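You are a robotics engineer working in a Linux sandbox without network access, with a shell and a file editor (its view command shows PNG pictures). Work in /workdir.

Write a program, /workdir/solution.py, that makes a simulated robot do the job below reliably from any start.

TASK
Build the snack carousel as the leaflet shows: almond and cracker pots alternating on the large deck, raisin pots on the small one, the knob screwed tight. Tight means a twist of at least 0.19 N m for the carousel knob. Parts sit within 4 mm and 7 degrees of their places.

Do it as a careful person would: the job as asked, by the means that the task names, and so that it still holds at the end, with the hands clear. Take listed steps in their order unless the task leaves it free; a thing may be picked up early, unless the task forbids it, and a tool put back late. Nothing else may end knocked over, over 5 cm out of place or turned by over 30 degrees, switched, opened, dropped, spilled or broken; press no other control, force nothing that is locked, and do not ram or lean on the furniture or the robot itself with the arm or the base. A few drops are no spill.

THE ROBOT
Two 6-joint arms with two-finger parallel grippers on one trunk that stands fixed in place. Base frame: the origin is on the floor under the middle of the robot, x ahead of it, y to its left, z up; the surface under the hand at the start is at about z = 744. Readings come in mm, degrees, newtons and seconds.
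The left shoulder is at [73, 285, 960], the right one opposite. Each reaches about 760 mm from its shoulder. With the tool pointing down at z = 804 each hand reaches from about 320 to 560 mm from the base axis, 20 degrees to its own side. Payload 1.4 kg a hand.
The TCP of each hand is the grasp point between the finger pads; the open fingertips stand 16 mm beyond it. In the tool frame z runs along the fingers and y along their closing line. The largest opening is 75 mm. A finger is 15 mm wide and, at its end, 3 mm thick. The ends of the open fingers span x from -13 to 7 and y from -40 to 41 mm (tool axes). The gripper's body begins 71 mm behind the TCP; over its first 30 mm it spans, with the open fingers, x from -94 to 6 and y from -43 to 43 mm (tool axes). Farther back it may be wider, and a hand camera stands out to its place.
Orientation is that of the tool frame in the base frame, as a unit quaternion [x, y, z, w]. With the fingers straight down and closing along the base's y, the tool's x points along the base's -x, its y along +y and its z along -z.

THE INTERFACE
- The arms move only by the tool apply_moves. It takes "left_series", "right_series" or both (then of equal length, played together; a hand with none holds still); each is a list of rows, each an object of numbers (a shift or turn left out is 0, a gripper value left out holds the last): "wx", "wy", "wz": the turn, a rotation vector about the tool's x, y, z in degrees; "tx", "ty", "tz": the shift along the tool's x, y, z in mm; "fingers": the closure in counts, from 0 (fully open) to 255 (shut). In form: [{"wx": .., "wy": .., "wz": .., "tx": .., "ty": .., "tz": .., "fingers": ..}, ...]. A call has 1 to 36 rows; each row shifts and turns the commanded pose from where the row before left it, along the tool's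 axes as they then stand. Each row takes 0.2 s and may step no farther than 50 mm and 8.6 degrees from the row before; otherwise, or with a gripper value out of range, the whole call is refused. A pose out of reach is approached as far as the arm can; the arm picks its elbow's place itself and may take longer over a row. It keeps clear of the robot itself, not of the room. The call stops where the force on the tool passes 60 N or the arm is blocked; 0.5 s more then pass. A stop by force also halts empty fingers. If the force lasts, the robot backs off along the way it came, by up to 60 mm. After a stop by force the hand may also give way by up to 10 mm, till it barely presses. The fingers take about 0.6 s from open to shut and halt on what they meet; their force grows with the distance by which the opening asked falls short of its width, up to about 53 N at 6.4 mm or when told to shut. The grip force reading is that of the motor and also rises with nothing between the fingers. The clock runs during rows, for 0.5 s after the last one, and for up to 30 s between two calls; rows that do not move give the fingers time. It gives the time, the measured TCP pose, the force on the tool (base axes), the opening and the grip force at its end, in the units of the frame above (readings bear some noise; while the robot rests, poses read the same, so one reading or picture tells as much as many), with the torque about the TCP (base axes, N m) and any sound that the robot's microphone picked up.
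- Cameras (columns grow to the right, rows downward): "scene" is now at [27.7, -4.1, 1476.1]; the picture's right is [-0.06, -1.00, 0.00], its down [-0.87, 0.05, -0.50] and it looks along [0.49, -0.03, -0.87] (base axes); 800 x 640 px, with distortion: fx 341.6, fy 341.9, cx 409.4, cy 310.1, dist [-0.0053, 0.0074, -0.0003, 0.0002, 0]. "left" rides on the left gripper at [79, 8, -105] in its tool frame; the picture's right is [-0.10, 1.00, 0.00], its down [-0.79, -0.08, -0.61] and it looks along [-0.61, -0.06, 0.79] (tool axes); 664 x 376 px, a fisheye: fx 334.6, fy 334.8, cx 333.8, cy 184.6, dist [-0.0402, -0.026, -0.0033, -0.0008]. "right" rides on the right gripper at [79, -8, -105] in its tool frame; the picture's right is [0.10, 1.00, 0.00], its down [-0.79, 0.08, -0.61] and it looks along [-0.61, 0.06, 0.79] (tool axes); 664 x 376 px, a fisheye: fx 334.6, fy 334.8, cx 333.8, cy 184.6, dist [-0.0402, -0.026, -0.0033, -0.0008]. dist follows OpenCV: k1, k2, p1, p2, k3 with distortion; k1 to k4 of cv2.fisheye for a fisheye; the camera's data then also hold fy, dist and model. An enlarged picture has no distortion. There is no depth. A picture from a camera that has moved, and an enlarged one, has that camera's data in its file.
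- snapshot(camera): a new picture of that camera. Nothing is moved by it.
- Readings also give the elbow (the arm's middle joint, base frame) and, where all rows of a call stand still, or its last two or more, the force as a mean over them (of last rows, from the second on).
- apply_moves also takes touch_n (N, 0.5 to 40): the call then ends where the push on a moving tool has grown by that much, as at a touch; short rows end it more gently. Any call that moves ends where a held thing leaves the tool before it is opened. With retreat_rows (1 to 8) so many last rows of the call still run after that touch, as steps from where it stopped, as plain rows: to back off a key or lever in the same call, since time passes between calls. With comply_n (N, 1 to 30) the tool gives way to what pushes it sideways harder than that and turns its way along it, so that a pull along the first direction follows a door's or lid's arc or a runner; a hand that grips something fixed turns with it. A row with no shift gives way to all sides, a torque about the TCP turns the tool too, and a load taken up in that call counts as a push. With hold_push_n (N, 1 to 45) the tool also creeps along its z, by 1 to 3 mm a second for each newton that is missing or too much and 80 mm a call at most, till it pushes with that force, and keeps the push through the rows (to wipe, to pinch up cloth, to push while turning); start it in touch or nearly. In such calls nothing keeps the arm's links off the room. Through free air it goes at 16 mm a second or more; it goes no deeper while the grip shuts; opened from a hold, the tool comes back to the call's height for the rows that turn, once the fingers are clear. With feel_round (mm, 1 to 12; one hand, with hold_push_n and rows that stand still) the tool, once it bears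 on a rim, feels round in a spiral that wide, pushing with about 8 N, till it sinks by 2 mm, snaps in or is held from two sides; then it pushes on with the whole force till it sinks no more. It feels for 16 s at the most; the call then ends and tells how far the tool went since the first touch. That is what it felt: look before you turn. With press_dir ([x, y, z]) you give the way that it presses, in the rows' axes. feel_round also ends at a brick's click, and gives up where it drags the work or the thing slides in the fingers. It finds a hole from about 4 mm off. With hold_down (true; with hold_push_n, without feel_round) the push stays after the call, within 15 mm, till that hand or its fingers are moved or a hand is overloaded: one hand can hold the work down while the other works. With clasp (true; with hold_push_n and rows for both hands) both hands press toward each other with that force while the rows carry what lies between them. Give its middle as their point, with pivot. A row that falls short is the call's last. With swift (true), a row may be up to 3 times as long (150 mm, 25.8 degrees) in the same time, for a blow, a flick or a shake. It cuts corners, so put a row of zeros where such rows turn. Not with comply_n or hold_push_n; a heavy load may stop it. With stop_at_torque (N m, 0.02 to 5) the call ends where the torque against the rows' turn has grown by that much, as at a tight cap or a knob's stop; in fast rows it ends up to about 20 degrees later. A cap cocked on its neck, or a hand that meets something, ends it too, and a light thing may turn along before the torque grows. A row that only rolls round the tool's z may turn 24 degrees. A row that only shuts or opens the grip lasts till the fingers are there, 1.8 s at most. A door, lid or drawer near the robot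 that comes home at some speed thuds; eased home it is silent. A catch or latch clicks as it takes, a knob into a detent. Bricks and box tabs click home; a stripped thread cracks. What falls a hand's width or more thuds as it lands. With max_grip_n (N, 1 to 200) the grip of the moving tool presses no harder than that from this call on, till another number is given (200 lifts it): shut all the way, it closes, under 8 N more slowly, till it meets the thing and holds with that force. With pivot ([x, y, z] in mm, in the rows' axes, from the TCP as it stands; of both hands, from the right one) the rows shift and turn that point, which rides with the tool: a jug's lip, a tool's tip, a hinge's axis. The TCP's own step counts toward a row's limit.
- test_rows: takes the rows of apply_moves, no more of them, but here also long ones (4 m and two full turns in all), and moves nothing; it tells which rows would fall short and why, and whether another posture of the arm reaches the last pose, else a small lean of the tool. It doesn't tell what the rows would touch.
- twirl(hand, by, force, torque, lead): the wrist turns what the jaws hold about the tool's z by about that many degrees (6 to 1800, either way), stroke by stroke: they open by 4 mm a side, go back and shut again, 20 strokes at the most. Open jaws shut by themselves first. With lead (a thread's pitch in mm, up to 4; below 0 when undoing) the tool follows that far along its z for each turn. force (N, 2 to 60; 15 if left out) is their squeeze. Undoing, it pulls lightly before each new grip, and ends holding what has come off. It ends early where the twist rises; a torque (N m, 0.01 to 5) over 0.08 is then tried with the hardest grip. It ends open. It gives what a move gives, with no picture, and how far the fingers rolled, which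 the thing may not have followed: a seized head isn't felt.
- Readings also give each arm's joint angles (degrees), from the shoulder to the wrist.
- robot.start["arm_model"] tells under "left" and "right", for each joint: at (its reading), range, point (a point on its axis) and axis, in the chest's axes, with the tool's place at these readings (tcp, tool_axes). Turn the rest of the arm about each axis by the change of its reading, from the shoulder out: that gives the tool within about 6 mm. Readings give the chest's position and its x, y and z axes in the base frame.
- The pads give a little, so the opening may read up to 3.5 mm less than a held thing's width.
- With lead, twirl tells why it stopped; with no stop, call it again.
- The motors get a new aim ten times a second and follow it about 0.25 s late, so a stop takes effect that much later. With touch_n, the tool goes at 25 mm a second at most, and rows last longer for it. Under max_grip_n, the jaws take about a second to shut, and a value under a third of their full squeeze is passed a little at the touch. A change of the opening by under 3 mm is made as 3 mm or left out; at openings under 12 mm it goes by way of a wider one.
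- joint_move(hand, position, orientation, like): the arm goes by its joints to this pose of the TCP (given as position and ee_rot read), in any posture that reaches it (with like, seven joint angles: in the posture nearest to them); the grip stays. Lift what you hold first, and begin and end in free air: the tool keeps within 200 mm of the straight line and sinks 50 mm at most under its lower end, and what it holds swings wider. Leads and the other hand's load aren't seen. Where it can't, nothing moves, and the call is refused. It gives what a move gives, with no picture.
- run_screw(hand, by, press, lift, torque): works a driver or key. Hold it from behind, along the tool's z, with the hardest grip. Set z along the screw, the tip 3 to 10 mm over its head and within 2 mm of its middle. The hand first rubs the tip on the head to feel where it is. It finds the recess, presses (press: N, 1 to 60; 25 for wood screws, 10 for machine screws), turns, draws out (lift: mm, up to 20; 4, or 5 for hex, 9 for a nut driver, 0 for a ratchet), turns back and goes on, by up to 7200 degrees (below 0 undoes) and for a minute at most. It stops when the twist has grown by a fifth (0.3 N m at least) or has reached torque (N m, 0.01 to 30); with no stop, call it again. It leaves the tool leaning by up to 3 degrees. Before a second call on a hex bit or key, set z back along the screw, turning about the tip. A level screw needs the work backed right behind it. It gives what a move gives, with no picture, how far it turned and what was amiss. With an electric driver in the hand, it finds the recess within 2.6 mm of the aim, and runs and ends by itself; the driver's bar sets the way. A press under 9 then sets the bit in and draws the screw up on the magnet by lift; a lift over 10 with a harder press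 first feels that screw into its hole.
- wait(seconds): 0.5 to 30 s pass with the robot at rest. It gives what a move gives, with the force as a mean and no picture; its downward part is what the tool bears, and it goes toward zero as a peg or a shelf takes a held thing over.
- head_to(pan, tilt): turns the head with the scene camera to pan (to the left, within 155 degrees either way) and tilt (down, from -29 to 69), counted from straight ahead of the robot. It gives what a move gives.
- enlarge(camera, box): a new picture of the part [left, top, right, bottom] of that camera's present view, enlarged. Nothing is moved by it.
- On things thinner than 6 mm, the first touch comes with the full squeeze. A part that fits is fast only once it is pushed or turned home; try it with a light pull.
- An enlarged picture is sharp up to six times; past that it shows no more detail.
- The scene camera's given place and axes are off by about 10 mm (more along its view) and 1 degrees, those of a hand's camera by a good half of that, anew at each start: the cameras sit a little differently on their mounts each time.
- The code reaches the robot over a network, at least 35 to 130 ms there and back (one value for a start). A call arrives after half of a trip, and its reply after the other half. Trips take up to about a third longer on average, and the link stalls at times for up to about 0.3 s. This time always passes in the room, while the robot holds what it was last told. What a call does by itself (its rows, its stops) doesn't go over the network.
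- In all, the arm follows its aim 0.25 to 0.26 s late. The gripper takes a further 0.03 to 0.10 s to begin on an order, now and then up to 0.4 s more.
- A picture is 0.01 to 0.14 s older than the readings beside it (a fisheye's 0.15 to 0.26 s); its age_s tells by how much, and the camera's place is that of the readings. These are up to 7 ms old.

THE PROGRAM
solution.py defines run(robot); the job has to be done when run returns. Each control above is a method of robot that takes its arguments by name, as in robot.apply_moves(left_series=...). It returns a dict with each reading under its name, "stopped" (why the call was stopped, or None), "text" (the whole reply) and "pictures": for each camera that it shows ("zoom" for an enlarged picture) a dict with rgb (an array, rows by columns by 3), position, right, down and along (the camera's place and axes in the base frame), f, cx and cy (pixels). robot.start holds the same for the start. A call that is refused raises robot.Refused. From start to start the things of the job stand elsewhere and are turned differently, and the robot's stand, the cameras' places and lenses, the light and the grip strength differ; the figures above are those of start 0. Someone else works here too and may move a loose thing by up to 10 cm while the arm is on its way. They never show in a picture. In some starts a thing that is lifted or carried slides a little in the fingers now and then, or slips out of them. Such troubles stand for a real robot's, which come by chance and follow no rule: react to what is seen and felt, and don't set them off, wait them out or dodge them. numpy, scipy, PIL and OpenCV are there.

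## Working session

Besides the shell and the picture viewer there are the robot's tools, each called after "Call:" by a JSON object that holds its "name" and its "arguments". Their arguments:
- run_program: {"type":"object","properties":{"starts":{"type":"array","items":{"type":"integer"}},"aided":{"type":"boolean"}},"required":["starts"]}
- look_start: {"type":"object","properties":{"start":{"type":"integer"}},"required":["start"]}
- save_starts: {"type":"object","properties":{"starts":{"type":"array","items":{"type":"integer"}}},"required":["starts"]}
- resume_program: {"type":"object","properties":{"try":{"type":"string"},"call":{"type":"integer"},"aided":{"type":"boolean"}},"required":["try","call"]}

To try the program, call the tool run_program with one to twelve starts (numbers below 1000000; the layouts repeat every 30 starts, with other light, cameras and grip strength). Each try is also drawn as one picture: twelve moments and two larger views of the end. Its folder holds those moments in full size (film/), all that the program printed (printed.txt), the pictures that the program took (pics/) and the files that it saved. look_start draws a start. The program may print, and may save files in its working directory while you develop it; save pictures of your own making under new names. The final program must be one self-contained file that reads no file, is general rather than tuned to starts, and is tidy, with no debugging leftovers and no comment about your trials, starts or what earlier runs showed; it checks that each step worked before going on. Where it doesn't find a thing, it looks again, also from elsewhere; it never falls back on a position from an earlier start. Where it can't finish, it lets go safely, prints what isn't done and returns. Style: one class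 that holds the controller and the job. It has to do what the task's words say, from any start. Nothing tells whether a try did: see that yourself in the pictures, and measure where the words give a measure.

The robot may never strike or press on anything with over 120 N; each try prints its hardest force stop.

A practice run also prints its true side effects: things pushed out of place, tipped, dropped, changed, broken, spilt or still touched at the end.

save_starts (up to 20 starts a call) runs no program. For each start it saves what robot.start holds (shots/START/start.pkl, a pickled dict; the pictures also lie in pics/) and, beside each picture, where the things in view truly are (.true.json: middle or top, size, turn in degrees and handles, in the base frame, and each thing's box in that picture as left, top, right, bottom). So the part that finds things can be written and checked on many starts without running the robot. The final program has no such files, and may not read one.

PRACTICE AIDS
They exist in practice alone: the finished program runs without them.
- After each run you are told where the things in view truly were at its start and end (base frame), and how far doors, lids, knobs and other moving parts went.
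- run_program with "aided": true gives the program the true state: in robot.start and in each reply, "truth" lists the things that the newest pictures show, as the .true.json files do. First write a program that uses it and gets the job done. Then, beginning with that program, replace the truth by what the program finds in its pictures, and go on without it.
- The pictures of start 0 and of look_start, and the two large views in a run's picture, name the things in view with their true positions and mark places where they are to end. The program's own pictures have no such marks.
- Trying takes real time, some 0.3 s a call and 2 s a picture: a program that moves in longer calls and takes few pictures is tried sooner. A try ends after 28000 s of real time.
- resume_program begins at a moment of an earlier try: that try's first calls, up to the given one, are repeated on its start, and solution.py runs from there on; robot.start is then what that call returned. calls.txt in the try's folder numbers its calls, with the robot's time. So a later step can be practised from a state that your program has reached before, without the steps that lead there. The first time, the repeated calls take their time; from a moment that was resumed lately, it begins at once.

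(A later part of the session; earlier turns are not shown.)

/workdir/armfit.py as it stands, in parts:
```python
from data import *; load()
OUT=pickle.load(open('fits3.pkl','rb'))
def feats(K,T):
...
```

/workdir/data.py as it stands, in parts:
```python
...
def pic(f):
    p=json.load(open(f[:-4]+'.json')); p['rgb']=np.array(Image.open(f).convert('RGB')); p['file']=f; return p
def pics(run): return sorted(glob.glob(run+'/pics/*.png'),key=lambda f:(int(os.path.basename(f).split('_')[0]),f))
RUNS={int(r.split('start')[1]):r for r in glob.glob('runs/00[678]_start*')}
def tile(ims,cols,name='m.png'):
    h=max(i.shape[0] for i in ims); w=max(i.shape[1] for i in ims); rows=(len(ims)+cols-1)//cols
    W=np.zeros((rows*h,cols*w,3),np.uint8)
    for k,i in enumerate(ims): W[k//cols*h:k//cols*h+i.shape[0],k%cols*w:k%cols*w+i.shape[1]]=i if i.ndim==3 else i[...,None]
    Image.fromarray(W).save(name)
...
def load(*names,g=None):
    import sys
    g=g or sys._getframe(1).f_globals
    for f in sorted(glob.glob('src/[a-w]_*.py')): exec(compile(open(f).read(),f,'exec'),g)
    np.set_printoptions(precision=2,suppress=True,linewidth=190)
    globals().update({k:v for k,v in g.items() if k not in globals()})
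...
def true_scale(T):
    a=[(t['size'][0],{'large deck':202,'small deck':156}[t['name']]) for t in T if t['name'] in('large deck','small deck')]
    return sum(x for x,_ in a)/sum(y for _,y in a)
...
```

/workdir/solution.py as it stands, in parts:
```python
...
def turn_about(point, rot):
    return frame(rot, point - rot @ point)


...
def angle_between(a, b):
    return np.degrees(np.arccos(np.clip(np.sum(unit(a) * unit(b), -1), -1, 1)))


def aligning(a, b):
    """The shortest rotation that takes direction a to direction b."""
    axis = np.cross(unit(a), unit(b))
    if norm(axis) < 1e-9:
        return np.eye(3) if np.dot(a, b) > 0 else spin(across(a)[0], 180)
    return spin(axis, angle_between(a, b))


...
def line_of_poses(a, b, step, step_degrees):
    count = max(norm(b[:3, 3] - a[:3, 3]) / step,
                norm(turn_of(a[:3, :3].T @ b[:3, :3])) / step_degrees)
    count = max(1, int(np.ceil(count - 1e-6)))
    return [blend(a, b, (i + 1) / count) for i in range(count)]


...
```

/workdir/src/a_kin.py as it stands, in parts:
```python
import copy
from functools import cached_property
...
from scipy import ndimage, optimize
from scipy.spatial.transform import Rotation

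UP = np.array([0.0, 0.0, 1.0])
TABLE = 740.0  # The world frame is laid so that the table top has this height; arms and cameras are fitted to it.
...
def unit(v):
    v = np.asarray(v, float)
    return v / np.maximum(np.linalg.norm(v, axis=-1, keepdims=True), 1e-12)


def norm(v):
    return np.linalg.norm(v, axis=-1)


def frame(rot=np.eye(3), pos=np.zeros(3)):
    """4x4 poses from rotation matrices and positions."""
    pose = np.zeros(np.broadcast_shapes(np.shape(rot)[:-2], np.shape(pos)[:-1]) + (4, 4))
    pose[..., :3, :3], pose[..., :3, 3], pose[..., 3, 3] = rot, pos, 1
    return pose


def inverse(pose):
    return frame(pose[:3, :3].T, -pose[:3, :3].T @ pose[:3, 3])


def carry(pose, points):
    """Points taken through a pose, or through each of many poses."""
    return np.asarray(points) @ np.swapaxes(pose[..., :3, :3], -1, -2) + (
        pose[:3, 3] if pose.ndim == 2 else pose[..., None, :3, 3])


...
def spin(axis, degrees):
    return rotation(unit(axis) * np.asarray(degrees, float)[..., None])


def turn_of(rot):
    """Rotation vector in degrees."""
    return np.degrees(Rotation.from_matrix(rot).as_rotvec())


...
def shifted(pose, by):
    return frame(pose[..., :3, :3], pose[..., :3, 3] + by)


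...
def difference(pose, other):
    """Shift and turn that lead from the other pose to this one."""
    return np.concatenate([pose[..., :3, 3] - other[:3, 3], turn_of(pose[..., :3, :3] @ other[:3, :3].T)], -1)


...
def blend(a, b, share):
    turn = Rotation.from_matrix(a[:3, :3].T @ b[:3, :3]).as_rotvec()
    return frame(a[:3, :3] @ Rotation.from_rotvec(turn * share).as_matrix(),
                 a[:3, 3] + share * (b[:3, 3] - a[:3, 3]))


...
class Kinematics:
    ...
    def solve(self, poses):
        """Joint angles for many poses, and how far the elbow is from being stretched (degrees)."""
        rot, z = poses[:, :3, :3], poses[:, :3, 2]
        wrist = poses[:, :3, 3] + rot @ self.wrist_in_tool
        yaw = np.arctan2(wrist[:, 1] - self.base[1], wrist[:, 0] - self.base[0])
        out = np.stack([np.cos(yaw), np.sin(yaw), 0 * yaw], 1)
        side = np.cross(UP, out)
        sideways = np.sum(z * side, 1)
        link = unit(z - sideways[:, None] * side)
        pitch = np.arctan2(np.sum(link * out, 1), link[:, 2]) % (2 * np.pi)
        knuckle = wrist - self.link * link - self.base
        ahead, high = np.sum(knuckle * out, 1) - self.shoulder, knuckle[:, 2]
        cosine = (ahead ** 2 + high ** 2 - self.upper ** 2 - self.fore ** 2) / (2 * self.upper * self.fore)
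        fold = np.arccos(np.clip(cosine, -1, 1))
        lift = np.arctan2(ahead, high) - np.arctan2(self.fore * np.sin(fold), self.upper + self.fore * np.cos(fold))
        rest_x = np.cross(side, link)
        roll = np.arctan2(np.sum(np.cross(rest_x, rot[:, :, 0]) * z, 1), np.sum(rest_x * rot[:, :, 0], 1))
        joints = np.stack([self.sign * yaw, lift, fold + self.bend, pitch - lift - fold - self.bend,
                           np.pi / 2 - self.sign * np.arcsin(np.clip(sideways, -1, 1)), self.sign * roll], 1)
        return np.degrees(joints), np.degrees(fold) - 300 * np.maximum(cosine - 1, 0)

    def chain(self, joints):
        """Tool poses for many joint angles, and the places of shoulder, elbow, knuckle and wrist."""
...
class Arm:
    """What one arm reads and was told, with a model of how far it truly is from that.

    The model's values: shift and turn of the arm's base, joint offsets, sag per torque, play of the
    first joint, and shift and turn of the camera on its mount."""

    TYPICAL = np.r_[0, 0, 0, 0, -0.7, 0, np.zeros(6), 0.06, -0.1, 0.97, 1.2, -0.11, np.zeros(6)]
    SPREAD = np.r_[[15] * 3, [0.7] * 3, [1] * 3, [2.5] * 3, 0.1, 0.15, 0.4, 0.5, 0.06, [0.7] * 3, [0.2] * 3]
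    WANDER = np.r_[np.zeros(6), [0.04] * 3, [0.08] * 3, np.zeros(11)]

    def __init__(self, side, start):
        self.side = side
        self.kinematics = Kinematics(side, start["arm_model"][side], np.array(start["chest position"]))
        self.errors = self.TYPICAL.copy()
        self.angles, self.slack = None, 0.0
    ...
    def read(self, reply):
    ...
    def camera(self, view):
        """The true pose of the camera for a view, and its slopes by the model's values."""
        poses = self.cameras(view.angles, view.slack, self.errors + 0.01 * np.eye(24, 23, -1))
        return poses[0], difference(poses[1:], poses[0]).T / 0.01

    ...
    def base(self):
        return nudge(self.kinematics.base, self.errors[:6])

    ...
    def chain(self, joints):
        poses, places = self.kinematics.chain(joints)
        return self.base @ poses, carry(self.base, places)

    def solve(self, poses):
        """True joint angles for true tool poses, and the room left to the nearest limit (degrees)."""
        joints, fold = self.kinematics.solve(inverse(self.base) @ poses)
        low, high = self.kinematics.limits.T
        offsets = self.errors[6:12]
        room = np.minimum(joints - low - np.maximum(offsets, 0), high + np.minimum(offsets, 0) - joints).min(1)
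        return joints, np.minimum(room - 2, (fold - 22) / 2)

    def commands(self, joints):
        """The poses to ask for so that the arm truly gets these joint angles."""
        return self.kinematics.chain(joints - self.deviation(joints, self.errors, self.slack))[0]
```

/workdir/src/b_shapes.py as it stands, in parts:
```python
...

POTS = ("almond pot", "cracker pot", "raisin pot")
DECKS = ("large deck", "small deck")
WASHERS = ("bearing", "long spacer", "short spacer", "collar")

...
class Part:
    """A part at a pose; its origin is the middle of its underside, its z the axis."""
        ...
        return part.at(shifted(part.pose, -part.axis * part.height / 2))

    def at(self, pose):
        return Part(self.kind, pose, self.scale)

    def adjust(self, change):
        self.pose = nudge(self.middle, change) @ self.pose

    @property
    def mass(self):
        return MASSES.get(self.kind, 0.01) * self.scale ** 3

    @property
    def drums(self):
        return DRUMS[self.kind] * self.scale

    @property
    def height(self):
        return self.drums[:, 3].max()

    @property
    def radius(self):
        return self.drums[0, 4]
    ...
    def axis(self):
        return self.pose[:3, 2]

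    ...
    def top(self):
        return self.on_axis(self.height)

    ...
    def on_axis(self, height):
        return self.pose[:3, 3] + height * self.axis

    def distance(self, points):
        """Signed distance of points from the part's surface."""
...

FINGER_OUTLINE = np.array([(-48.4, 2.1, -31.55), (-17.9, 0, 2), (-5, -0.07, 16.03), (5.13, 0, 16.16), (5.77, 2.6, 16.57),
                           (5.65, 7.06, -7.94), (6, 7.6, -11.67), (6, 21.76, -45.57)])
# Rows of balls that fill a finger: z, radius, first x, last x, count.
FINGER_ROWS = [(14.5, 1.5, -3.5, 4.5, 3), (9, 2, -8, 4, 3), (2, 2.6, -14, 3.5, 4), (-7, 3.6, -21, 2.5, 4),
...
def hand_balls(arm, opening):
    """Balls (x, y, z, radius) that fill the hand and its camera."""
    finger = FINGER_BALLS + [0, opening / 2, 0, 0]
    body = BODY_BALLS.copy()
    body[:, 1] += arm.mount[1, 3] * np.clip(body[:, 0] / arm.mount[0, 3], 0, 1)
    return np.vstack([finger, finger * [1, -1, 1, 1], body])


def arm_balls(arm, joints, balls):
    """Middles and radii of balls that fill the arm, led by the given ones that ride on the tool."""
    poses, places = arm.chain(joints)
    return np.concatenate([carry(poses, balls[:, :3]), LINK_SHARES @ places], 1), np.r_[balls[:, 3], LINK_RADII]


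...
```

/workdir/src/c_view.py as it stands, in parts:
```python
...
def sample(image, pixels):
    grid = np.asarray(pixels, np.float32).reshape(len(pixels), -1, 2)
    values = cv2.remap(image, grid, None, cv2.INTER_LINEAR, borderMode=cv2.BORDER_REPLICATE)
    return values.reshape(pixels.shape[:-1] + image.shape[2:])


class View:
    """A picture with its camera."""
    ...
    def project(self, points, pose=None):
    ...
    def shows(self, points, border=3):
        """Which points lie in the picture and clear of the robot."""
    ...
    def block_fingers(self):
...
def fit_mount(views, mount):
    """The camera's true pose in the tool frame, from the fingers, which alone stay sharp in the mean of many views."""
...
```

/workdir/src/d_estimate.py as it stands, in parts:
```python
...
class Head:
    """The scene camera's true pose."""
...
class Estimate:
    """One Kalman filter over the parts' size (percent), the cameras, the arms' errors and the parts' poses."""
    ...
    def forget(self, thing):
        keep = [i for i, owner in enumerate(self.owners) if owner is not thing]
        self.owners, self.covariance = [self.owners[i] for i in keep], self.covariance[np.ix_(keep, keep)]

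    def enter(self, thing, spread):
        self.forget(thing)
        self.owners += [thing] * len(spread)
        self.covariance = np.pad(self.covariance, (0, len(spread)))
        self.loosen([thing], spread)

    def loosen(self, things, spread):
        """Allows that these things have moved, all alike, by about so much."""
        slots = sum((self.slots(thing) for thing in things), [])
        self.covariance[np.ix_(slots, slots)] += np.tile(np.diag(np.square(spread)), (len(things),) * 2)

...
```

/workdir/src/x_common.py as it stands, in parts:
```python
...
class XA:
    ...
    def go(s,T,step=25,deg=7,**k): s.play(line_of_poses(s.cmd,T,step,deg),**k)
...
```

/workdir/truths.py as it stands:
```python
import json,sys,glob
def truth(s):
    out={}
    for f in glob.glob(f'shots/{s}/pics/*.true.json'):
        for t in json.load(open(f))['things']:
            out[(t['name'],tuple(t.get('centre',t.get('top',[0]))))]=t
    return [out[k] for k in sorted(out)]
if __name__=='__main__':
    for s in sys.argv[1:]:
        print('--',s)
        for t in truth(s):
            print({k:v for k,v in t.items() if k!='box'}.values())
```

```bash
cd /workdir && cp t.py ekftest.py && python3 - <<'E'
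s=open('src/b_shapes.py').read()
a=s.index('FINGER_OUTLINE = '); b=s.index('# Rows of balls')
s=s[:a]+'''FINGER_OUTLINE = np.array([(-47.6, 2.1, -32.2), (-17.1, 0, 1.35), (-4.2, -0.07, 15.38), (5.93, 0, 15.5),
                           (6.57, 2.6, 15.92), (6.45, 7.06, -8.6), (6.8, 7.6, -12.32), (6.8, 21.76, -46.22)])
'''+s[b:]
open('src/b_shapes.py','w').write(s)
s=open('src/a_kin.py').read()
s=s.replace("np.r_[0, 0, 0, 0, -0.7, 0, np.zeros(6), 0.06, -0.1, 0.97, 1.2, -0.11, np.zeros(6)]","np.r_[0, 0, 0, 0, -0.9, 0, 0, 0, 0.7, 0, 0, 0, 0.06, -0.1, 0.97, 1.35, -0.12, np.zeros(6)]")
s=s.replace("fold = np.arccos(np.clip(cosine, -1, 1))","fold = np.arccos(np.clip(cosine, -1, 0.94))").replace("300 * np.maximum(cosine - 1, 0)","200 * np.maximum(cosine - 0.94, 0)")
open('src/a_kin.py','w').write(s)
E
cat > t.py <<'E'
from data import *; load(); import time,sys
O={**pickle.load(open('fits2.pkl','rb')),**pickle.load(open('fits3.pkl','rb'))}
ims=[]
for s in (19,12,20,25,27,16):
    o=O[s]; F=pics(RUNS[s]); zt=o['parts'][-1][1][2,3]; k=0.6
    X,Y=np.meshgrid(np.arange(950,200,-1/k),np.arange(800,-800,-1/k),indexing='ij'); P=np.stack([X,Y,0*X+zt],-1); im=np.zeros(X.shape+(3,),np.uint8)
    for f in F[3:8]:
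        v=View(pic(f)); v.pose=o['views'][0][2]; m=v.shows(P); im[m]=sample(v.rgb,v.project(P))[m]
    for x in range(300,901,100):
        for y in range(-700,701,100): cv2.circle(im,(int((800-y)*k),int((950-x)*k)),2 if y==0 or x==500 else 1,(0,255,0),-1)
    cv2.putText(im,'%d s=%.2f'%(s,o['scale']),(5,15),0,.5,(255,0,0)); ims.append(im)
tile(ims,2)
E
python3 t.py
```

```text
(no output)
```

View /workdir/m.png

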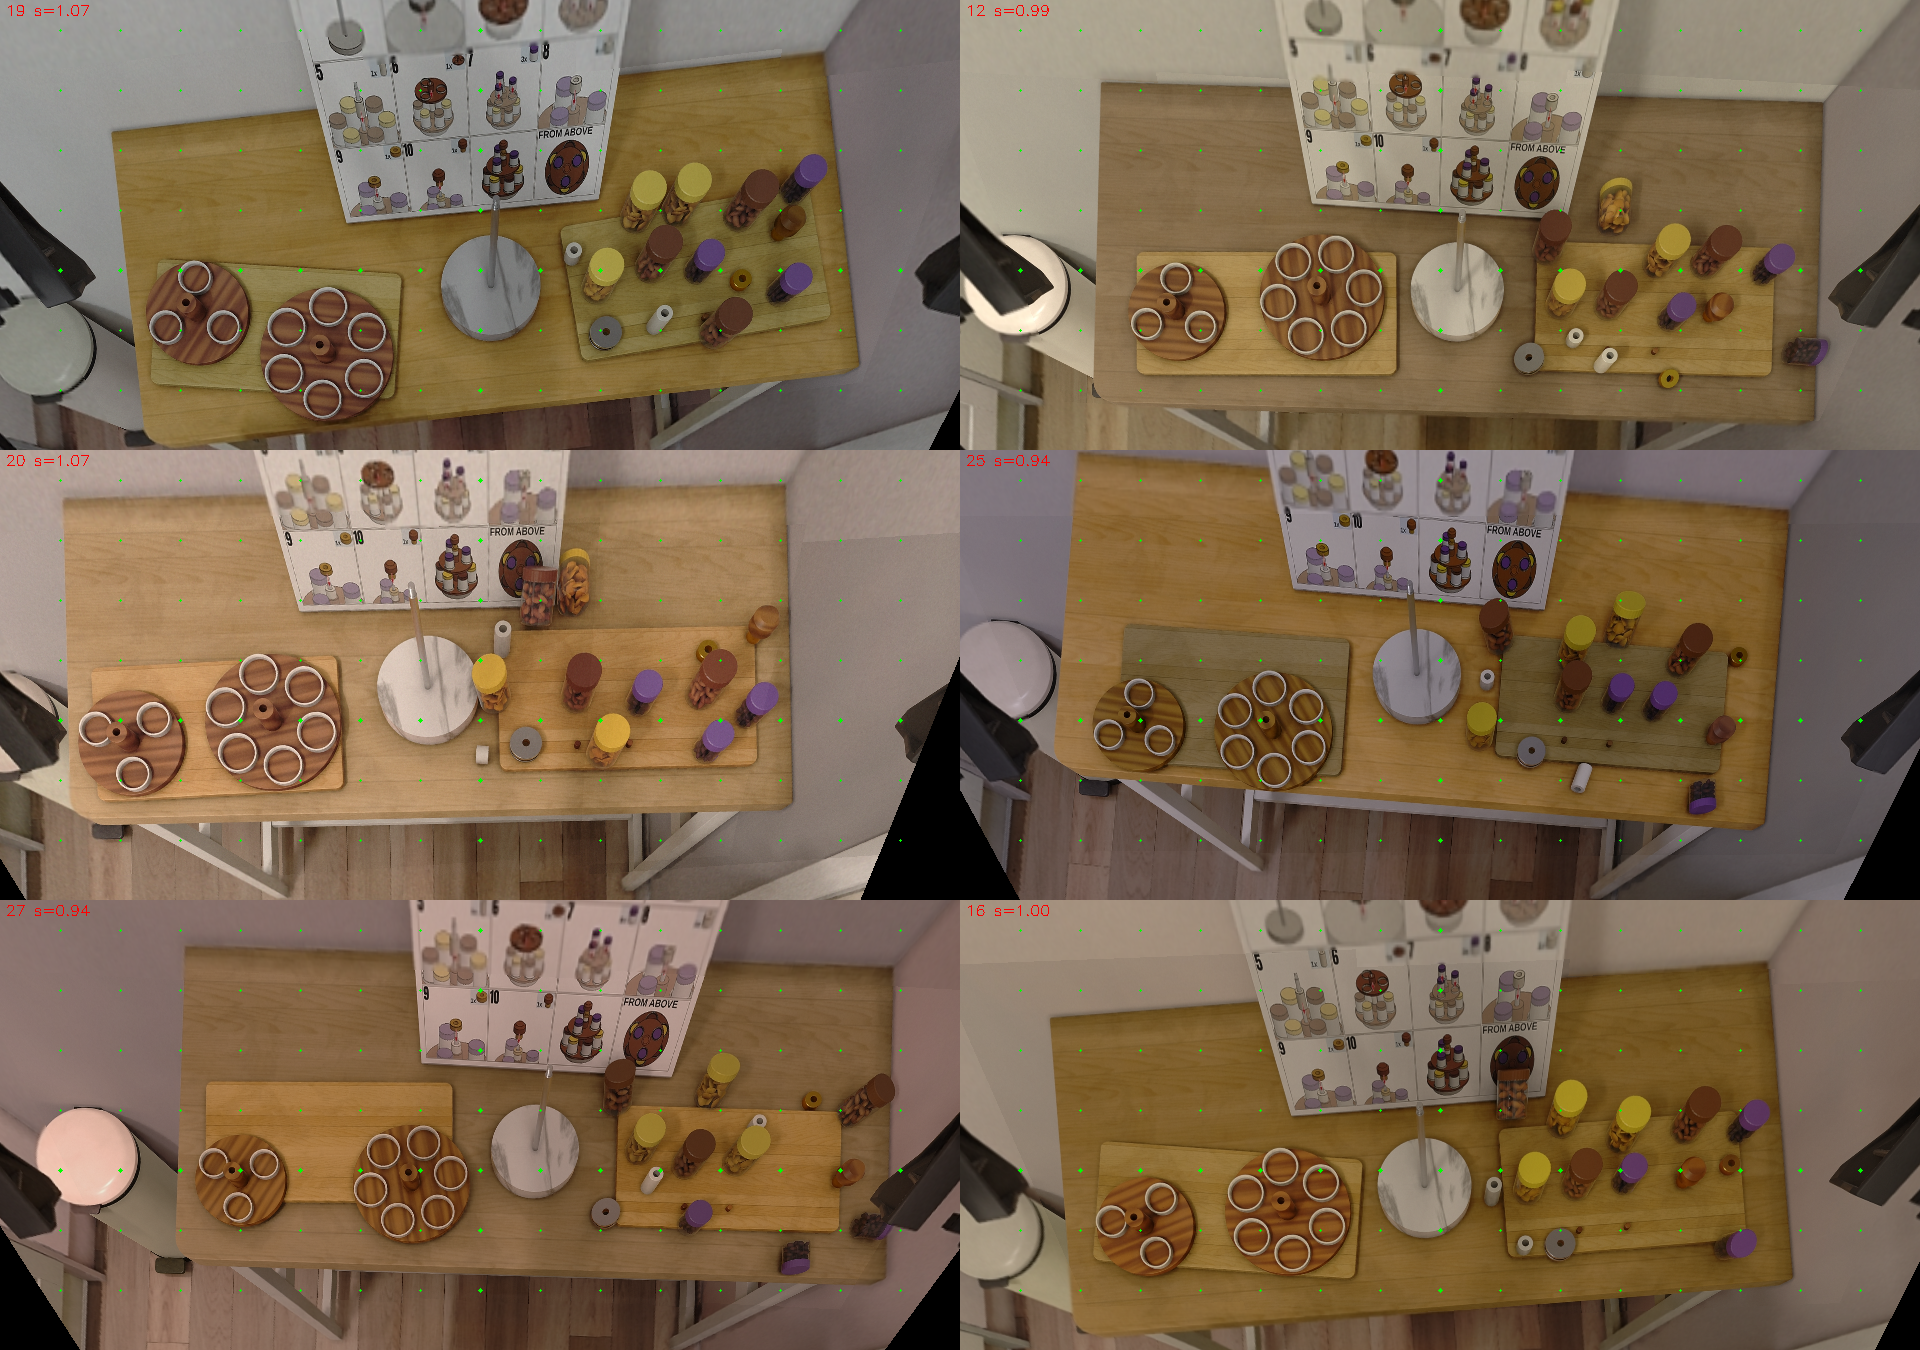

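```bash
cd /workdir
cat > src/e_plan.py <<'E'
# ---------------------------------------------------------------- planning

FAR = 30.0  # A clearance beyond this many mm is of no interest.
AROUND = np.arange(0, 360, 7.5)
# Where a part may be held: height on its axis, the tool's z at that point, and a cost.
POT_HOLDS = [(53, 2, 0), (54, 8, 0.5), (42, 4, 0.4), (42, 10, 0.9), (30, 8, 1), (14, 8, 1.5)]
HOLDS = {
    "almond pot": POT_HOLDS,
    "cracker pot": POT_HOLDS,
    "raisin pot": [(39, 2, 0), (40, 8, 0.5), (30, 4, 0.4), (30, 10, 0.9), (20, 8, 1), (10, 8, 1.5)],
    "bearing": [(6, 8, 0), (6, 10.5, 0), (6, 12.5, 0.6)],
    "collar": [(4.7, 9, 0), (4.7, 11.8, 0), (4.7, 13.3, 0.6)],
    "short spacer": [(9, 7.5, 0), (9, 10, 0.3), (9, 12.5, 1)],
    "long spacer": [(27, 4, 0), (29, 8, 0.3), (31, 11, 1), (20, 8, 0.7)],
    "knob": [(27, 3, 0), (27, 8, 0.4), (27, 11, 1)],
    "large deck": [(26, 3, 0), (28, 8, 0.7)],
    "small deck": [(24, 4, 0), (25, 8, 0.7)],
}


class Room:
    """What an arm has to keep clear of: parts, boxes and boards (pose, half sizes), and the other arm's balls."""

    def __init__(self, parts, boxes, boards, balls):
        self.parts, self.boxes, self.boards, self.balls = parts, boxes, boards, balls

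    def clearance(self, middles, radii):
        """For each set of balls, the gap to the nearest thing. They may come close to table and boards."""
        points, sizes = middles.reshape(-1, 3), np.tile(radii, len(middles))
        ground = points[:, 2] - TABLE - sizes
        low = ground < FAR
        for board in self.boards:
            ground[low] = np.minimum(ground[low], box_distance(board, points[low]) - sizes[low])
        gaps = np.minimum(ground + 4 * np.clip(ground * 5, -1, 1) * (sizes < 3), FAR)
        for box in self.boxes:
            gaps = np.minimum(gaps, box_distance(box, points) - sizes)
        for part in self.parts:
            offsets = points - part.middle
            near = np.einsum("pi,pi->p", offsets, offsets) < (np.hypot(part.radius, part.height / 2) + sizes + FAR) ** 2
            gaps[near] = np.minimum(gaps[near], part.distance(points[near]) - sizes[near])
        large = sizes > 10
        gaps[large] = np.minimum(gaps[large], (cdist(points[large], self.balls[0]) - self.balls[1]).min(1) - sizes[large])
        return (gaps - np.clip(sizes / 4 - 1, 0, 3)).reshape(middles.shape[:2]).min(1)


def box_distance(box, points):
    outside = np.abs(carry(inverse(box[0]), points)) - box[1]
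    return norm(np.maximum(outside, 0)) + np.minimum(outside.max(-1), 0)


def load_balls(held):
    """Balls along the rims and flanks of a held part."""
    balls = []
    for x, y, z0, z1, radius, _, _ in held.drums[:4]:
        angles = np.linspace(0, 2 * np.pi, int(6 + radius / 2.5), endpoint=False)
        for z in np.linspace(z0, z1, 2 + int((z1 - z0) / 25)):
            balls += [(x + radius * np.cos(a), y + radius * np.sin(a), z) for a in angles]
    return np.column_stack([carry(held.pose, balls), np.full(len(balls), 3.0)])


def grips_for(part):
    """Tool poses in the part's frame, their costs, and how far each leans off the part's axis toward the camera."""
    grips, costs, leans = [], [], []
    for lean in np.arange(-175, 181, 5.0):
        for height, depth, cost in HOLDS[part.kind]:
            rot = spin([0, 1, 0], 180 + lean)
            grips.append(frame(rot, height * part.scale * UP - rot @ [depth / 4 - 3, 0, depth]))
            costs.append(cost)
            leans.append(lean)
    return np.array(grips), np.array(costs), np.array(leans)


def tools_around(part, grips):
    """Tool poses for each grip at each angle round the part's axis."""
    return (part.pose @ frame(spin(UP, AROUND)) @ grips[:, None]).reshape(-1, 4, 4)


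def way_out(tools):
    """The direction along which open fingers come to a part and leave it: between upward and their own length."""
    closing = tools[..., :3, 1]
    return unit(2 * (UP - closing[..., 2:] * closing) - tools[..., :3, 2])


def strain(arm, room, balls, *stages):
    """The cost of having the tool at each of these poses in every stage; infinite where it cannot be there."""
    cost, alive = np.zeros((2, len(stages[0]))), np.arange(len(stages[0]))
    for tools in stages:
        joints, leeway = arm.solve(tools[alive])
        alive, joints, leeway = alive[leeway > 0], joints[leeway > 0], leeway[leeway > 0]
        clearance = room.clearance(*arm_balls(arm, joints, balls))
        cost[:, alive] = np.maximum(cost[:, alive], [3 / (leeway + 1.5), 8 / (np.maximum(clearance, 0) + 0.7)])
        alive = alive[clearance > 0]
    total = np.full(len(stages[0]), np.inf)
    total[alive] = cost[:, alive].sum(0)
    return total


def opening_for(part, gap):
    return min(2 * (part.radius + gap), 75.0)


def taking_costs(arm, room, part, grips, gap):
    tools = tools_around(part, grips)
    stages = [shifted(tools, distance * way_out(tools)) for distance in (0, 10, 22, 40)]
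    return strain(arm, room, hand_balls(arm, opening_for(part, gap)), *stages).reshape(len(grips), -1)


def setting_costs(arm, room, goal, grips, entry):
    """Costs of lowering a part by `entry` mm to its goal, and how far above the goal the hand has to let go."""
    tools, balls = tools_around(goal, grips), hand_balls(arm, opening_for(goal, 5))
    cost = strain(arm, room, balls, shifted(tools, (entry + 20) * UP), shifted(tools, entry * UP))
    best, short = np.full(len(tools), np.inf), np.zeros(len(tools))
    for height in np.linspace(entry, 0, 2 + int(entry / 8))[1:]:
        alive = np.isfinite(cost)
        cost[alive] = np.maximum(cost[alive], strain(arm, room, balls, shifted(tools[alive], height * UP)))
        if height < max(1, entry - 40):
            better = cost + height / 12 < best
            best[better], short[better] = cost[better] + height / 12, height
    return best.reshape(len(grips), -1), short.reshape(len(grips), -1)


def route(arm, room, balls, goal):
    """Joint angles along a short, clear way from where the arm is to the goal; None if there is none."""
    ends = np.stack([arm.joints, goal])
    tools = arm.chain(ends)[0]
    end_gaps = room.clearance(*arm_balls(arm, ends, balls))
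    low, high = arm.kinematics.limits.T + arm.errors[6:12]

    def via(*poses):
        return list(np.clip(arm.solve(np.array(poses))[0], low + 3, high - 3))

    lifts = sorted(itertools.product((0, 30, 70, 120, 180), repeat=2), key=sum)
    detours = [via(shifted(tools[0], a * UP), shifted(tools[1], b * UP)) for a, b in lifts]
    random = np.random.default_rng(0)
    detours += [via(*shifted(tools, random.normal([-20, 0, 80], 45, (2, 3)))) for _ in range(40)]
    detours += [[first, (first + last) / 2 + random.normal([0, -15, 0, 0, 0, 0], 10).clip(-20, 20), last]
                for first, last in detours]
    best, best_slack = None, -np.inf
    for detour in detours:
        corners = [ends[0], *np.clip(detour, low + 2, high - 2), ends[1]]
        path = np.vstack([np.linspace(a, b, 2 + int(norm((b - a) * [1, 1, 0.8, 0.5, 0.4, 0.25]))) for a, b in zip(corners, corners[1:])])
        middles, radii = arm_balls(arm, path, balls)
        gone = np.r_[0, np.cumsum(norm(np.diff(middles[:, 0], axis=0)))]
        wanted = np.minimum(np.minimum(end_gaps[0] + 0.15 * gone, end_gaps[1] + 0.15 * (gone[-1] - gone)) - 3, 22)
        slack = np.min(room.clearance(middles, radii) - wanted)
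        if slack > best_slack:
            best, best_slack = path, slack
        if slack > 0:
            break
    return best if best_slack > -8 else None


def paced(poses, step, step_degrees):
    """Poses picked along a path, a row apart, starting and ending gently."""
    turns = norm(turn_of(np.swapaxes(poses[:-1, :3, :3], 1, 2) @ poses[1:, :3, :3]))
    gone = np.r_[0, np.cumsum(np.maximum(norm(np.diff(poses[:, :3, 3], axis=0)) / step, turns / step_degrees) + 1e-9)]
    count = int(np.ceil(gone[-1] + min(1.7, gone[-1])))
    pace = np.minimum(np.minimum(np.arange(count) + 1, count - np.arange(count)) * 0.4, 1)
    marks = np.interp(np.cumsum(pace) / pace.sum() * gone[-1], gone, np.arange(len(gone)))
    return [blend(poses[i], poses[i + 1], mark - i) for mark in marks for i in [min(int(mark), len(poses) - 2)]]


E
sed -i 's/^import copy$/import copy\nimport itertools/; s/^from scipy.spatial.transform/from scipy.spatial.distance import cdist\nfrom scipy.spatial.transform/' src/a_kin.py
cat > t.py <<'E'
from data import *; load(); import time,sys
v=View(pic('runs/009_start19/pics/'+sorted(os.listdir('runs/009_start19/pics'))[4])); o=pickle.load(open('fits3.pkl','rb'))[19]; v.pose=o['views'][0][2]; zt=o['parts'][-1][1][2,3]
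px=np.array([(160,327),(572,337),(144,26),(603,30.)])
def P(x):
    T=frame(spin(UP,x[2])@spin([0,1,0],x[3]),[x[0],x[1],zt]); return carry(T,[(0,x[4]/2,0),(0,-x[4]/2,0),(0,x[4]/2,x[5]),(0,-x[4]/2,x[5])])
r=optimize.least_squares(lambda x:(v.project(P(x))-px).ravel(),[600,0,0,10,400,300]); print(r.x,r.fun,o['parts'][-1][1][:3,3])
E
python3 t.py
```

```text
Traceback (most recent call last):
  File "/workdir/t.py", line 2, in <module>
    v=View(pic('runs/009_start19/pics/'+sorted(os.listdir('runs/009_start19/pics'))[4])); o=pickle.load(open('fits3.pkl','rb'))[19]; v.pose=o['views'][0][2]; zt=o['parts'][-1][1][2,3]
           ~~~^^^^^^^^^^^^^^^^^^^^^^^^^^^^^^^^^^^^^^^^^^^^^^^^^^^^^^^^^^^^^^^^^^^^^^^^^
  File "/workdir/data.py", line 5, in pic
    p=json.load(open(f[:-4]+'.json')); p['rgb']=np.array(Image.open(f).convert('RGB')); p['file']=f; return p
                ~~~~^^^^^^^^^^^^^^^^
FileNotFoundError: [Errno 2] No such file or directory: 'runs/009_start19/pics/000_scene..json'
```

```bash
cd /workdir && sed -i "s|pic('runs/009_start19/pics/'+sorted(os.listdir('runs/009_start19/pics'))\[4\])|pic(pics('runs/009_start19')[4])|" t.py && python3 t.py
cat > src/w_job.py <<'E'
# --------------------------------------------------------------------- job

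PARKED = np.array([-15, -38, 92, 80, 90, 0.0])
GRIP_FORCES = {"large deck": 45, "small deck": 40, "bearing": 30}


class Trouble(Exception):
    """A step did not work."""


class CarouselBuilder:
    """Holds the robot's controller and builds the carousel with it."""

    def __init__(self, robot):
        self.robot = robot
        self.left, self.right = self.arms = [Arm(side, robot.start) for side in ("left", "right")]
        self.estimate = self.head = self.foot = None
        self.loose, self.stack, self.pots = [], [], []
        self.boxes, self.boards = [(frame(pos=[60, 0, 875]), np.array([100, 420, 20]))], []

    @property
    def parts(self):
        return [*self.stack, *self.pots, *self.loose]

    # ---- moving

    def call(self, control, **arguments):
        reply = getattr(self.robot, control)(**arguments)
        for arm in self.arms:
            if arm.side + "_position" in reply:
                arm.read(reply)
        return reply

    def play(self, arm, commands, opening=None, touching=False, **options):
        """Runs one row for each pose. Gives the reason if the move was stopped."""
        for first in range(0, len(commands), 36):
            rows, pose = [], arm.command
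            for command in commands[first:first + 36]:
                values = difference(inverse(pose) @ command, np.eye(4)).round(4).tolist()
                rows.append(dict(zip(("tx", "ty", "tz", "wx", "wy", "wz"), values)))
                pose = command
            if opening is not None:
                rows[0]["fingers"] = round(255 * (1 - opening / 75))
            stopped = self.call("apply_moves", **{arm.side + "_series": rows}, **options)["stopped"]
            arm.command = arm.reading if stopped else pose
            if stopped:
                return stopped
        if not touching:
            # Counting from nearer to where the arm has got makes the next move take up its lag.
            arm.command = blend(arm.command, arm.reading, 0.6)
        return None

    def steer(self, arm, tools, **options):
        return self.play(arm, arm.commands(arm.solve(np.array(tools))[0]), **options)

    def glide(self, arm, tool, step=10, **options):
        start = arm.tool
        return self.steer(arm, paced(np.array([start, *line_of_poses(start, tool, step, 5)]), step, 5), **options)

    def settle(self, arm, tool, tolerance, rounds=4):
        for _ in range(rounds):
            if norm((arm.tool - tool)[:3, 3] * [1, 1, 0.5]) < tolerance:
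                break
            self.steer(arm, [tool])

    def set_fingers(self, arm, opening, rows=3, **options):
        self.play(arm, [arm.command] * rows, opening, touching=True, **options)

    def room(self, arm, without=()):
        other = self.left if arm is self.right else self.right
        middles, radii = arm_balls(other, other.joints[None], hand_balls(other, other.width)[-24:])
        return Room([part for part in self.parts if part not in without], self.boxes, self.boards, (middles[0], radii + 20))

    def balls(self, arm, opening=None):
        balls = hand_balls(arm, arm.width if opening is None else opening)
        return np.vstack([balls, load_balls(arm.held)]) if arm.held else balls

    def travel(self, arm, joints, opening=None, margin=0):
        path = route(arm, self.room(arm), self.balls(arm, opening) + [0, 0, 0, margin], joints)
        if path is None:
            raise Trouble("there is no clear way for the arm")
        stopped = self.play(arm, paced(arm.commands(path), 32 if arm.held else 42, 8), opening)
        if stopped:
            raise Trouble(stopped)

    def staging(self, arm, tool, direction, least, opening=None):
        """The nearest pose along this direction at which the hand is well clear of everything."""
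        tools = shifted(tool, np.arange(least, least + 100, 10)[:, None] * direction)
        joints, leeway = arm.solve(tools)
        clearance = self.room(arm).clearance(*arm_balls(arm, joints, self.balls(arm, opening)))
        return tools[np.argmax(np.minimum(clearance, 14) - 100 * np.cumsum(leeway < -1))]

    def park(self, arm):
        if norm(arm.angles - PARKED) > 12:
            self.travel(arm, PARKED)

    def clear_view(self):
        self.glide(self.left, frame(spin([0, 1, 0], 180), [230, 330, 990]), 30)
        for arm in self.right, self.left:
            self.play(arm, paced(arm.commands(np.linspace(arm.joints, PARKED, 40)), 40, 8))

    # ---- looking

    def hand_view(self, arm, zoom_at=None):
        self.call("wait", seconds=0.5)
        if zoom_at is None:
            picture = self.call("snapshot", camera=arm.side)["pictures"][arm.side]
        else:
            wide = View(self.robot.start["pictures"][arm.side])
            corner = np.clip(wide.project(zoom_at, arm.tool @ arm.lens) - 150, [60, 0], wide.size - [360, 300]).astype(int)
            picture = self.call("enlarge", camera=arm.side, box=[*corner.tolist(), *(corner + 300).tolist()])["pictures"]["zoom"]
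        view = View(picture, arm)
        view.pose = arm.camera(view)[0]
        view.block_fingers()
        return view

    def observe(self, view, **options):
        arm = view.carrier
        self.estimate.loosen([arm], Arm.WANDER)
        return self.estimate.observe(view, self.parts, self.parts + ([arm.held.at(arm.tool @ arm.held.pose)] if arm.held else []), **options)

    def go_to_see(self, arm, point, distance, roll, lean, margin=0):
        """Brings the hand's camera to look at a point, with the wrist near this roll and lean."""
        turns = np.mgrid[-150:151:10, -15:46:7.5, -30:31:15].reshape(3, -1)
        rots = spin(UP, turns[0]) @ spin([0, 1, 0], 180 - turns[1]) @ spin([1, 0, 0], turns[2])
        tools = frame(rots, point - rots @ (arm.mount[:3, 3] + distance * unit([-0.36, 0, 1])))
        joints = arm.solve(tools)[0]
        cost = strain(arm, self.room(arm), self.balls(arm) + [0, 0, 0, 10 + margin], tools)
        cost += np.abs(joints[:, 5] - roll) / 20 + np.abs(angle_between(tools[:, :3, 2], -UP) - lean) / 15
        if np.isinf(cost.min()):
            raise Trouble("the hand cannot look there")
        self.travel(arm, joints[cost.argmin()], None if arm.held else 75, margin)

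    def calibrate(self):
        """Finds each arm's errors, and the parts' true size, from pictures of the parts taken in many postures."""
        views = []
        for arm in self.arms:
            near = [part.middle for part in self.loose if (part.kind in DECKS) == (arm is self.left)]
            middle, own = np.mean(near, 0), []
            for point, *stance in ((middle, 330, 0, 0), (middle, 300, 70, 15), (middle, 300, -70, 15),
                                   (middle + [50, 0, 0], 280, 0, 30), (self.foot.on_axis(60), 330, -50, 15),
                                   (self.foot.on_axis(60), 330, 50, 15)):
                self.go_to_see(arm, point, *stance, margin=25)
                own.append(self.hand_view(arm))
            arm.mount = fit_mount(own, arm.mount)[0]
            for view in own:
                view.blocked[:] = 0
                view.block_fingers()
            self.estimate.enter(arm, Arm.SPREAD)
            print('calib', [self.observe(view, reaches=(5, 3, 2, 2), search=True) for view in own], self.estimate.scale)
            views += own
            self.park(arm)
        self.start_estimate()
        print('calib', [self.observe(view) for view in views], self.estimate.scale)

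    def start_estimate(self):
        self.estimate.enter(self.estimate, [4])
        self.estimate.enter(self.head, Head.SPREAD)
        for arm in self.arms:
            self.estimate.enter(arm, Arm.SPREAD)
        for part in self.parts:
            self.estimate.enter(part, freedom(part, 40))
        for view in self.scene_views:
            self.estimate.observe(view, self.parts, self.parts, (4, 2, 2))

    def check_hold(self, arm, view, spread):
        """Measures where the held part sits in the fingers."""
        seen = copy.copy(view)
        seen.carrier = Head(arm.lens)
        estimate = Estimate(self.estimate.scale)
        for thing, values in (estimate, [0]), (seen.carrier, np.zeros(6)), (arm.held, spread):
            estimate.enter(thing, values)
        return estimate.observe(seen, [arm.held], [], (5, 3, 2, 2), search=True)

    # ---- handling

    def plan(self, arm, part, goal, entry):
        grips, costs, leans = grips_for(part)
        use = np.abs(leans) <= 75
        grips, costs, leans = grips[use], costs[use] + np.abs(leans[use]) / 40, leans[use]
        taking = taking_costs(arm, self.room(arm), part, grips, 6)
        use = np.isfinite(taking.min(1))
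        setting = setting_costs(arm, self.room(arm, [part]), goal, grips[use], entry)[0]
        total = taking[use] + (costs[use] + setting.min(1))[:, None]
        if not np.isfinite(total).any():
            raise Trouble("no grip")
        i, j = np.unravel_index(total.argmin(), total.shape)
        print('plan', part.kind, 'lean', leans[use][i], 'cost', total[i, j], taking[use][i, j])
        return part.pose @ frame(spin(UP, AROUND[j])) @ grips[use][i]

    def take(self, arm, part, tool):
        grip, opening = inverse(part.pose) @ tool, opening_for(part, 6)
        self.travel(arm, arm.solve(self.staging(arm, tool, way_out(tool), 40, opening)[None])[0][0], opening)
        before = part.middle
        print(' look', self.observe(self.hand_view(arm), search=True), part.middle - before)
        tool = part.pose @ grip
        self.glide(arm, shifted(tool, 22 * way_out(tool)))
        self.glide(arm, tool, 6)
        self.settle(arm, tool, 1.2, 2)
        print(' at grasp', difference(arm.tool, tool))
        self.set_fingers(arm, 0, 7, max_grip_n=GRIP_FORCES.get(part.kind, 22))
        print(' closed', arm.width, 2 * part.radius, difference(arm.tool, tool))
        held = part.at(inverse(arm.tool) @ part.pose)
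        pinch = held.on_axis(grip[2, 3])
        arm.held = held.at(shifted(turn_about(pinch, aligning(held.axis, held.axis * [1, 0, 1])) @ held.pose, pinch * [0, -1, 0]))
        self.loose.remove(part)
        self.estimate.forget(part)
        self.glide(arm, self.staging(arm, arm.tool, UP, 30))

    def best_setting(self, arm, goal, entry):
        grip = inverse(arm.held.pose)
        cost, short = setting_costs(arm, self.room(arm), goal, grip[None], entry)
        if np.isinf(cost.min()):
            raise Trouble("no way to set")
        return goal.at(goal.pose @ frame(spin(UP, AROUND[cost.argmin()]))), short.ravel()[cost.argmin()]

    def hover(self, arm, base, goal, entry):
        """Brings the held part over its goal, measures both anew, and gives the tool's pose for the goal."""
        goal, short = self.best_setting(arm, goal, entry)
        relative = inverse(base.pose) @ goal.pose
        tool = goal.pose @ inverse(arm.held.pose)
        self.travel(arm, arm.solve(self.staging(arm, tool, UP, entry + 15)[None])[0][0])
        self.glide(arm, shifted(tool, (entry + 12) * UP))
        view = self.hand_view(arm, carry(arm.tool, arm.held.middle))
        h0 = arm.held.pose
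        ok = self.check_hold(arm, view, [2, 0.4, 2, 0.7, 4, 0.7 + 5 * (goal.kind in DECKS)])
        b0 = inverse(arm.tool) @ base.pose
        print(' hold', ok, difference(arm.held.pose, h0), 'w', arm.width, 'obs', self.observe(view, search=True), difference(inverse(arm.tool) @ base.pose, b0), 'short', short)
        return base.pose @ relative @ inverse(arm.held.pose), short

    def let_go(self, arm, goal, group, spread):
        self.set_fingers(arm, min(arm.width + 11, 75))
        arm.held = None
        self.glide(arm, self.staging(arm, arm.tool, UP, 30))
        group.append(goal)
        self.estimate.enter(goal, spread)


def freedom(part, shift):
    """How freely a resting part's pose may be fitted."""
    if part.tilt < 3:
        return [shift, shift, 0.1, 0, 0, 5 * (part.kind in DECKS)]
    return [shift, shift, 2, 4, 4, 4]


E
python3 - <<'E'
s=open('/workdir/src/b_shapes.py').read()
s=s.replace('''    @property
    def axis(self):''','''    @property
    def girth(self):
        """Its width where it is gripped."""
        return 2 * self.drums[int(self.kind in DECKS), 4]

    @property
    def axis(self):''')
open('/workdir/src/b_shapes.py','w').write(s)
s=open('/workdir/src/e_plan.py').read()
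s=s.replace("min(2 * (part.radius + gap), 75.0)","min(part.girth + 2 * gap, 75.0)")
open('/workdir/src/e_plan.py','w').write(s)
import pickle,numpy as np
o=pickle.load(open('/workdir/fits3.pkl','rb'))[19]
open('/workdir/src/x_19.py','w').write('P19='+repr([(k,p.round(3).tolist()) for k,p in o['parts']])+'\nC19='+repr(o['views'][0][2].round(5).tolist())+'\n')
E
cat > src/x_rec.py <<'E'
import pickle, time, traceback
np.set_printoptions(precision=2,suppress=True,linewidth=170)
class Rec:
    def __init__(s,robot):
        s.r=robot; s.start=robot.start; s.Refused=robot.Refused; s.log=[('start',{},s.strip(robot.start))]
    def strip(s,r):
        o=dict(r); o['pictures']={c:{k:v for k,v in p.items() if k!='rgb'} for c,p in r.get('pictures',{}).items()}; return o
    def __getattr__(s,n):
        def f(**k):
            r=getattr(s.r,n)(**k); s.log.append((n,k,s.strip(r)))
            for l in r['text'].split('\n'):
                if l and not l.startswith(('t:','left','right','chest','head','scene','zoom','Picture','picture','truth')): print('   !! call',len(s.log)-1,l[:200])
            return r
        return f
    def save(s): pickle.dump(s.log,open('log.pkl','wb'))
E
cat > src/x6.py <<'E'
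class X(CarouselBuilder):
    def survey(self):
        self.clear_view(); dz=TABLE-P19[-1][1][2][3]; sc=1.07
        fix=lambda p:frame(Rotation.from_matrix(np.array(p)[:3,:3]).as_matrix(),np.array(p)[:3,3]+dz*UP)
        P=[Part(k,fix(p),sc) for k,p in P19]
        for p in P: p.pose=frame(spin(UP,np.degrees(np.arctan2(p.pose[1,0],p.pose[0,0]))),[*p.pose[:2,3],TABLE+9*sc*(p.kind!='foot')])
        self.foot=P[-1]; self.stack=[self.foot]; self.loose=P[:-1]; self.head=Head(fix(C19)); self.estimate=Estimate(sc); self.scene_views=[]
        self.boxes+=[(frame(spin(UP,5.5)@spin([0,1,0],14),[600,10,TABLE]),np.array([2,215,300])),(frame(spin(UP,5.5),[500,-665,TABLE]),np.array([900,50,900]))]
        self.boards=[(frame(spin(UP,9),[490,-355,TABLE]),np.array([112,210,9*sc]))]
        self.start_estimate()
    def start_estimate(self):
        self.estimate.enter(self.estimate,[1])
        for a in self.arms: self.estimate.enter(a,Arm.SPREAD)
        for p in self.parts: self.estimate.enter(p,freedom(p,1))
    def rep(self,arm,tool,entry,tag):
        d=difference(arm.tool@arm.held.pose,tool@arm.held.pose); d[2]-=entry; print('  ',tag,d,'F',arm.force,arm.width); return d[2]
    def thread(self,arm,kind):
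        part=[p for p in self.loose if p.kind==kind][0]; z=self.stack[-1].top[2] if len(self.stack)>1 else self.foot.on_axis(20*part.scale)[2]
        goal=part.at(frame(pos=[*self.foot.pose[:2,3],z])); entry=self.foot.top[2]-z
        self.take(arm,part,self.plan(arm,part,goal,entry)); tool,short=self.hover(arm,self.foot,goal,entry)
        at=lambda d,x=0,y=0:shifted(tool,np.array([x,y,entry+d]))
        self.glide(arm,at(5),4); self.settle(arm,at(4),0.7); self.rep(arm,tool,entry,'above')
        for depth in (6,19):
            depth=min(depth,entry-short)
            self.glide(arm,at(-depth),3,touching=True); z=self.rep(arm,tool,entry,'down%d'%depth)
            for r in (1.5,2.5,3.5):
                if z<-depth+3.5: break
                a=np.radians(np.arange(0,360,36)); self.steer(arm,[at(-depth,r*np.cos(t),r*np.sin(t)) for t in a]+[at(-depth)],touching=True); z=self.rep(arm,tool,entry,'circle%.1f'%r)
            if z>-depth+3.5: self.hand_view(arm,self.foot.top); raise Trouble('stuck')
        for d in np.linspace(-depth,short-entry,2+int((entry-short-depth)/25))[1:]:
            self.glide(arm,at(d),7); self.rep(arm,tool,entry,'slide%d'%d)
        self.hand_view(arm)
        self.let_go(arm,goal.at(tool@arm.held.pose),self.stack,[.4,.4,.3,.2,.2,10*(kind in DECKS)])
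        print(self.observe(self.hand_view(arm),search=True))
    def pot(self,arm,kind,deck,i):
        part=min([p for p in self.loose if p.kind==kind],key=lambda p:p.middle[0]); goal=part.at(deck.pose@frame(pos=[*deck.drums[2+i,:2],8*deck.scale]))
        self.take(arm,part,self.plan(arm,part,goal,6)); tool,short=self.hover(arm,deck,goal,6)
        self.glide(arm,shifted(tool,11*UP),4); self.settle(arm,shifted(tool,10*UP),0.7); self.rep(arm,tool,0,'above')
        self.glide(arm,shifted(tool,-1*UP),3,touching=True); self.rep(arm,tool,0,'down')
        self.let_go(arm,goal.at(tool@arm.held.pose),self.pots,[1,1,.3,.2,.2,0]); p0=deck.pose; self.estimate.loosen([deck],[0,0,0,0,0,5])
        print(self.observe(self.hand_view(arm),search=True),difference(deck.pose,p0),self.pots[-1].middle-goal.middle)
def run(robot):
    robot=Rec(robot); x=X(robot)
    try:
        x.survey(); x.calibrate(); R,L=x.right,x.left
        x.thread(R,'bearing'); x.park(R); x.thread(L,'large deck'); x.park(L)
        for i in range(6): x.pot(R,POTS[i%2],x.stack[2],i)
        x.thread(R,'long spacer'); x.park(R); x.thread(L,'small deck'); x.park(L)
        for i in range(3): x.pot(R,POTS[2],x.stack[4],i)
        x.thread(R,'short spacer'); x.thread(R,'collar')
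    except Exception: print(traceback.format_exc())
    robot.save(); x.robot=None
    pickle.dump(dict(arms=[(a.errors,a.mount) for a in x.arms],scale=x.estimate.scale,**{k:[(p.kind,p.pose) for p in getattr(x,k)] for k in('loose','stack','pots')}),open('state.pkl','wb'))
E
cat src/[a-w]_*.py src/x_rec.py src/x_19.py src/x6.py > solution.py
```

```text
[598.84   5.51   5.98  38.09 439.8  302.19] [-3.02  1.89 -1.54 -1.94  2.71  0.69  1.42 -0.61] [461.87 -17.29 737.6 ]
```

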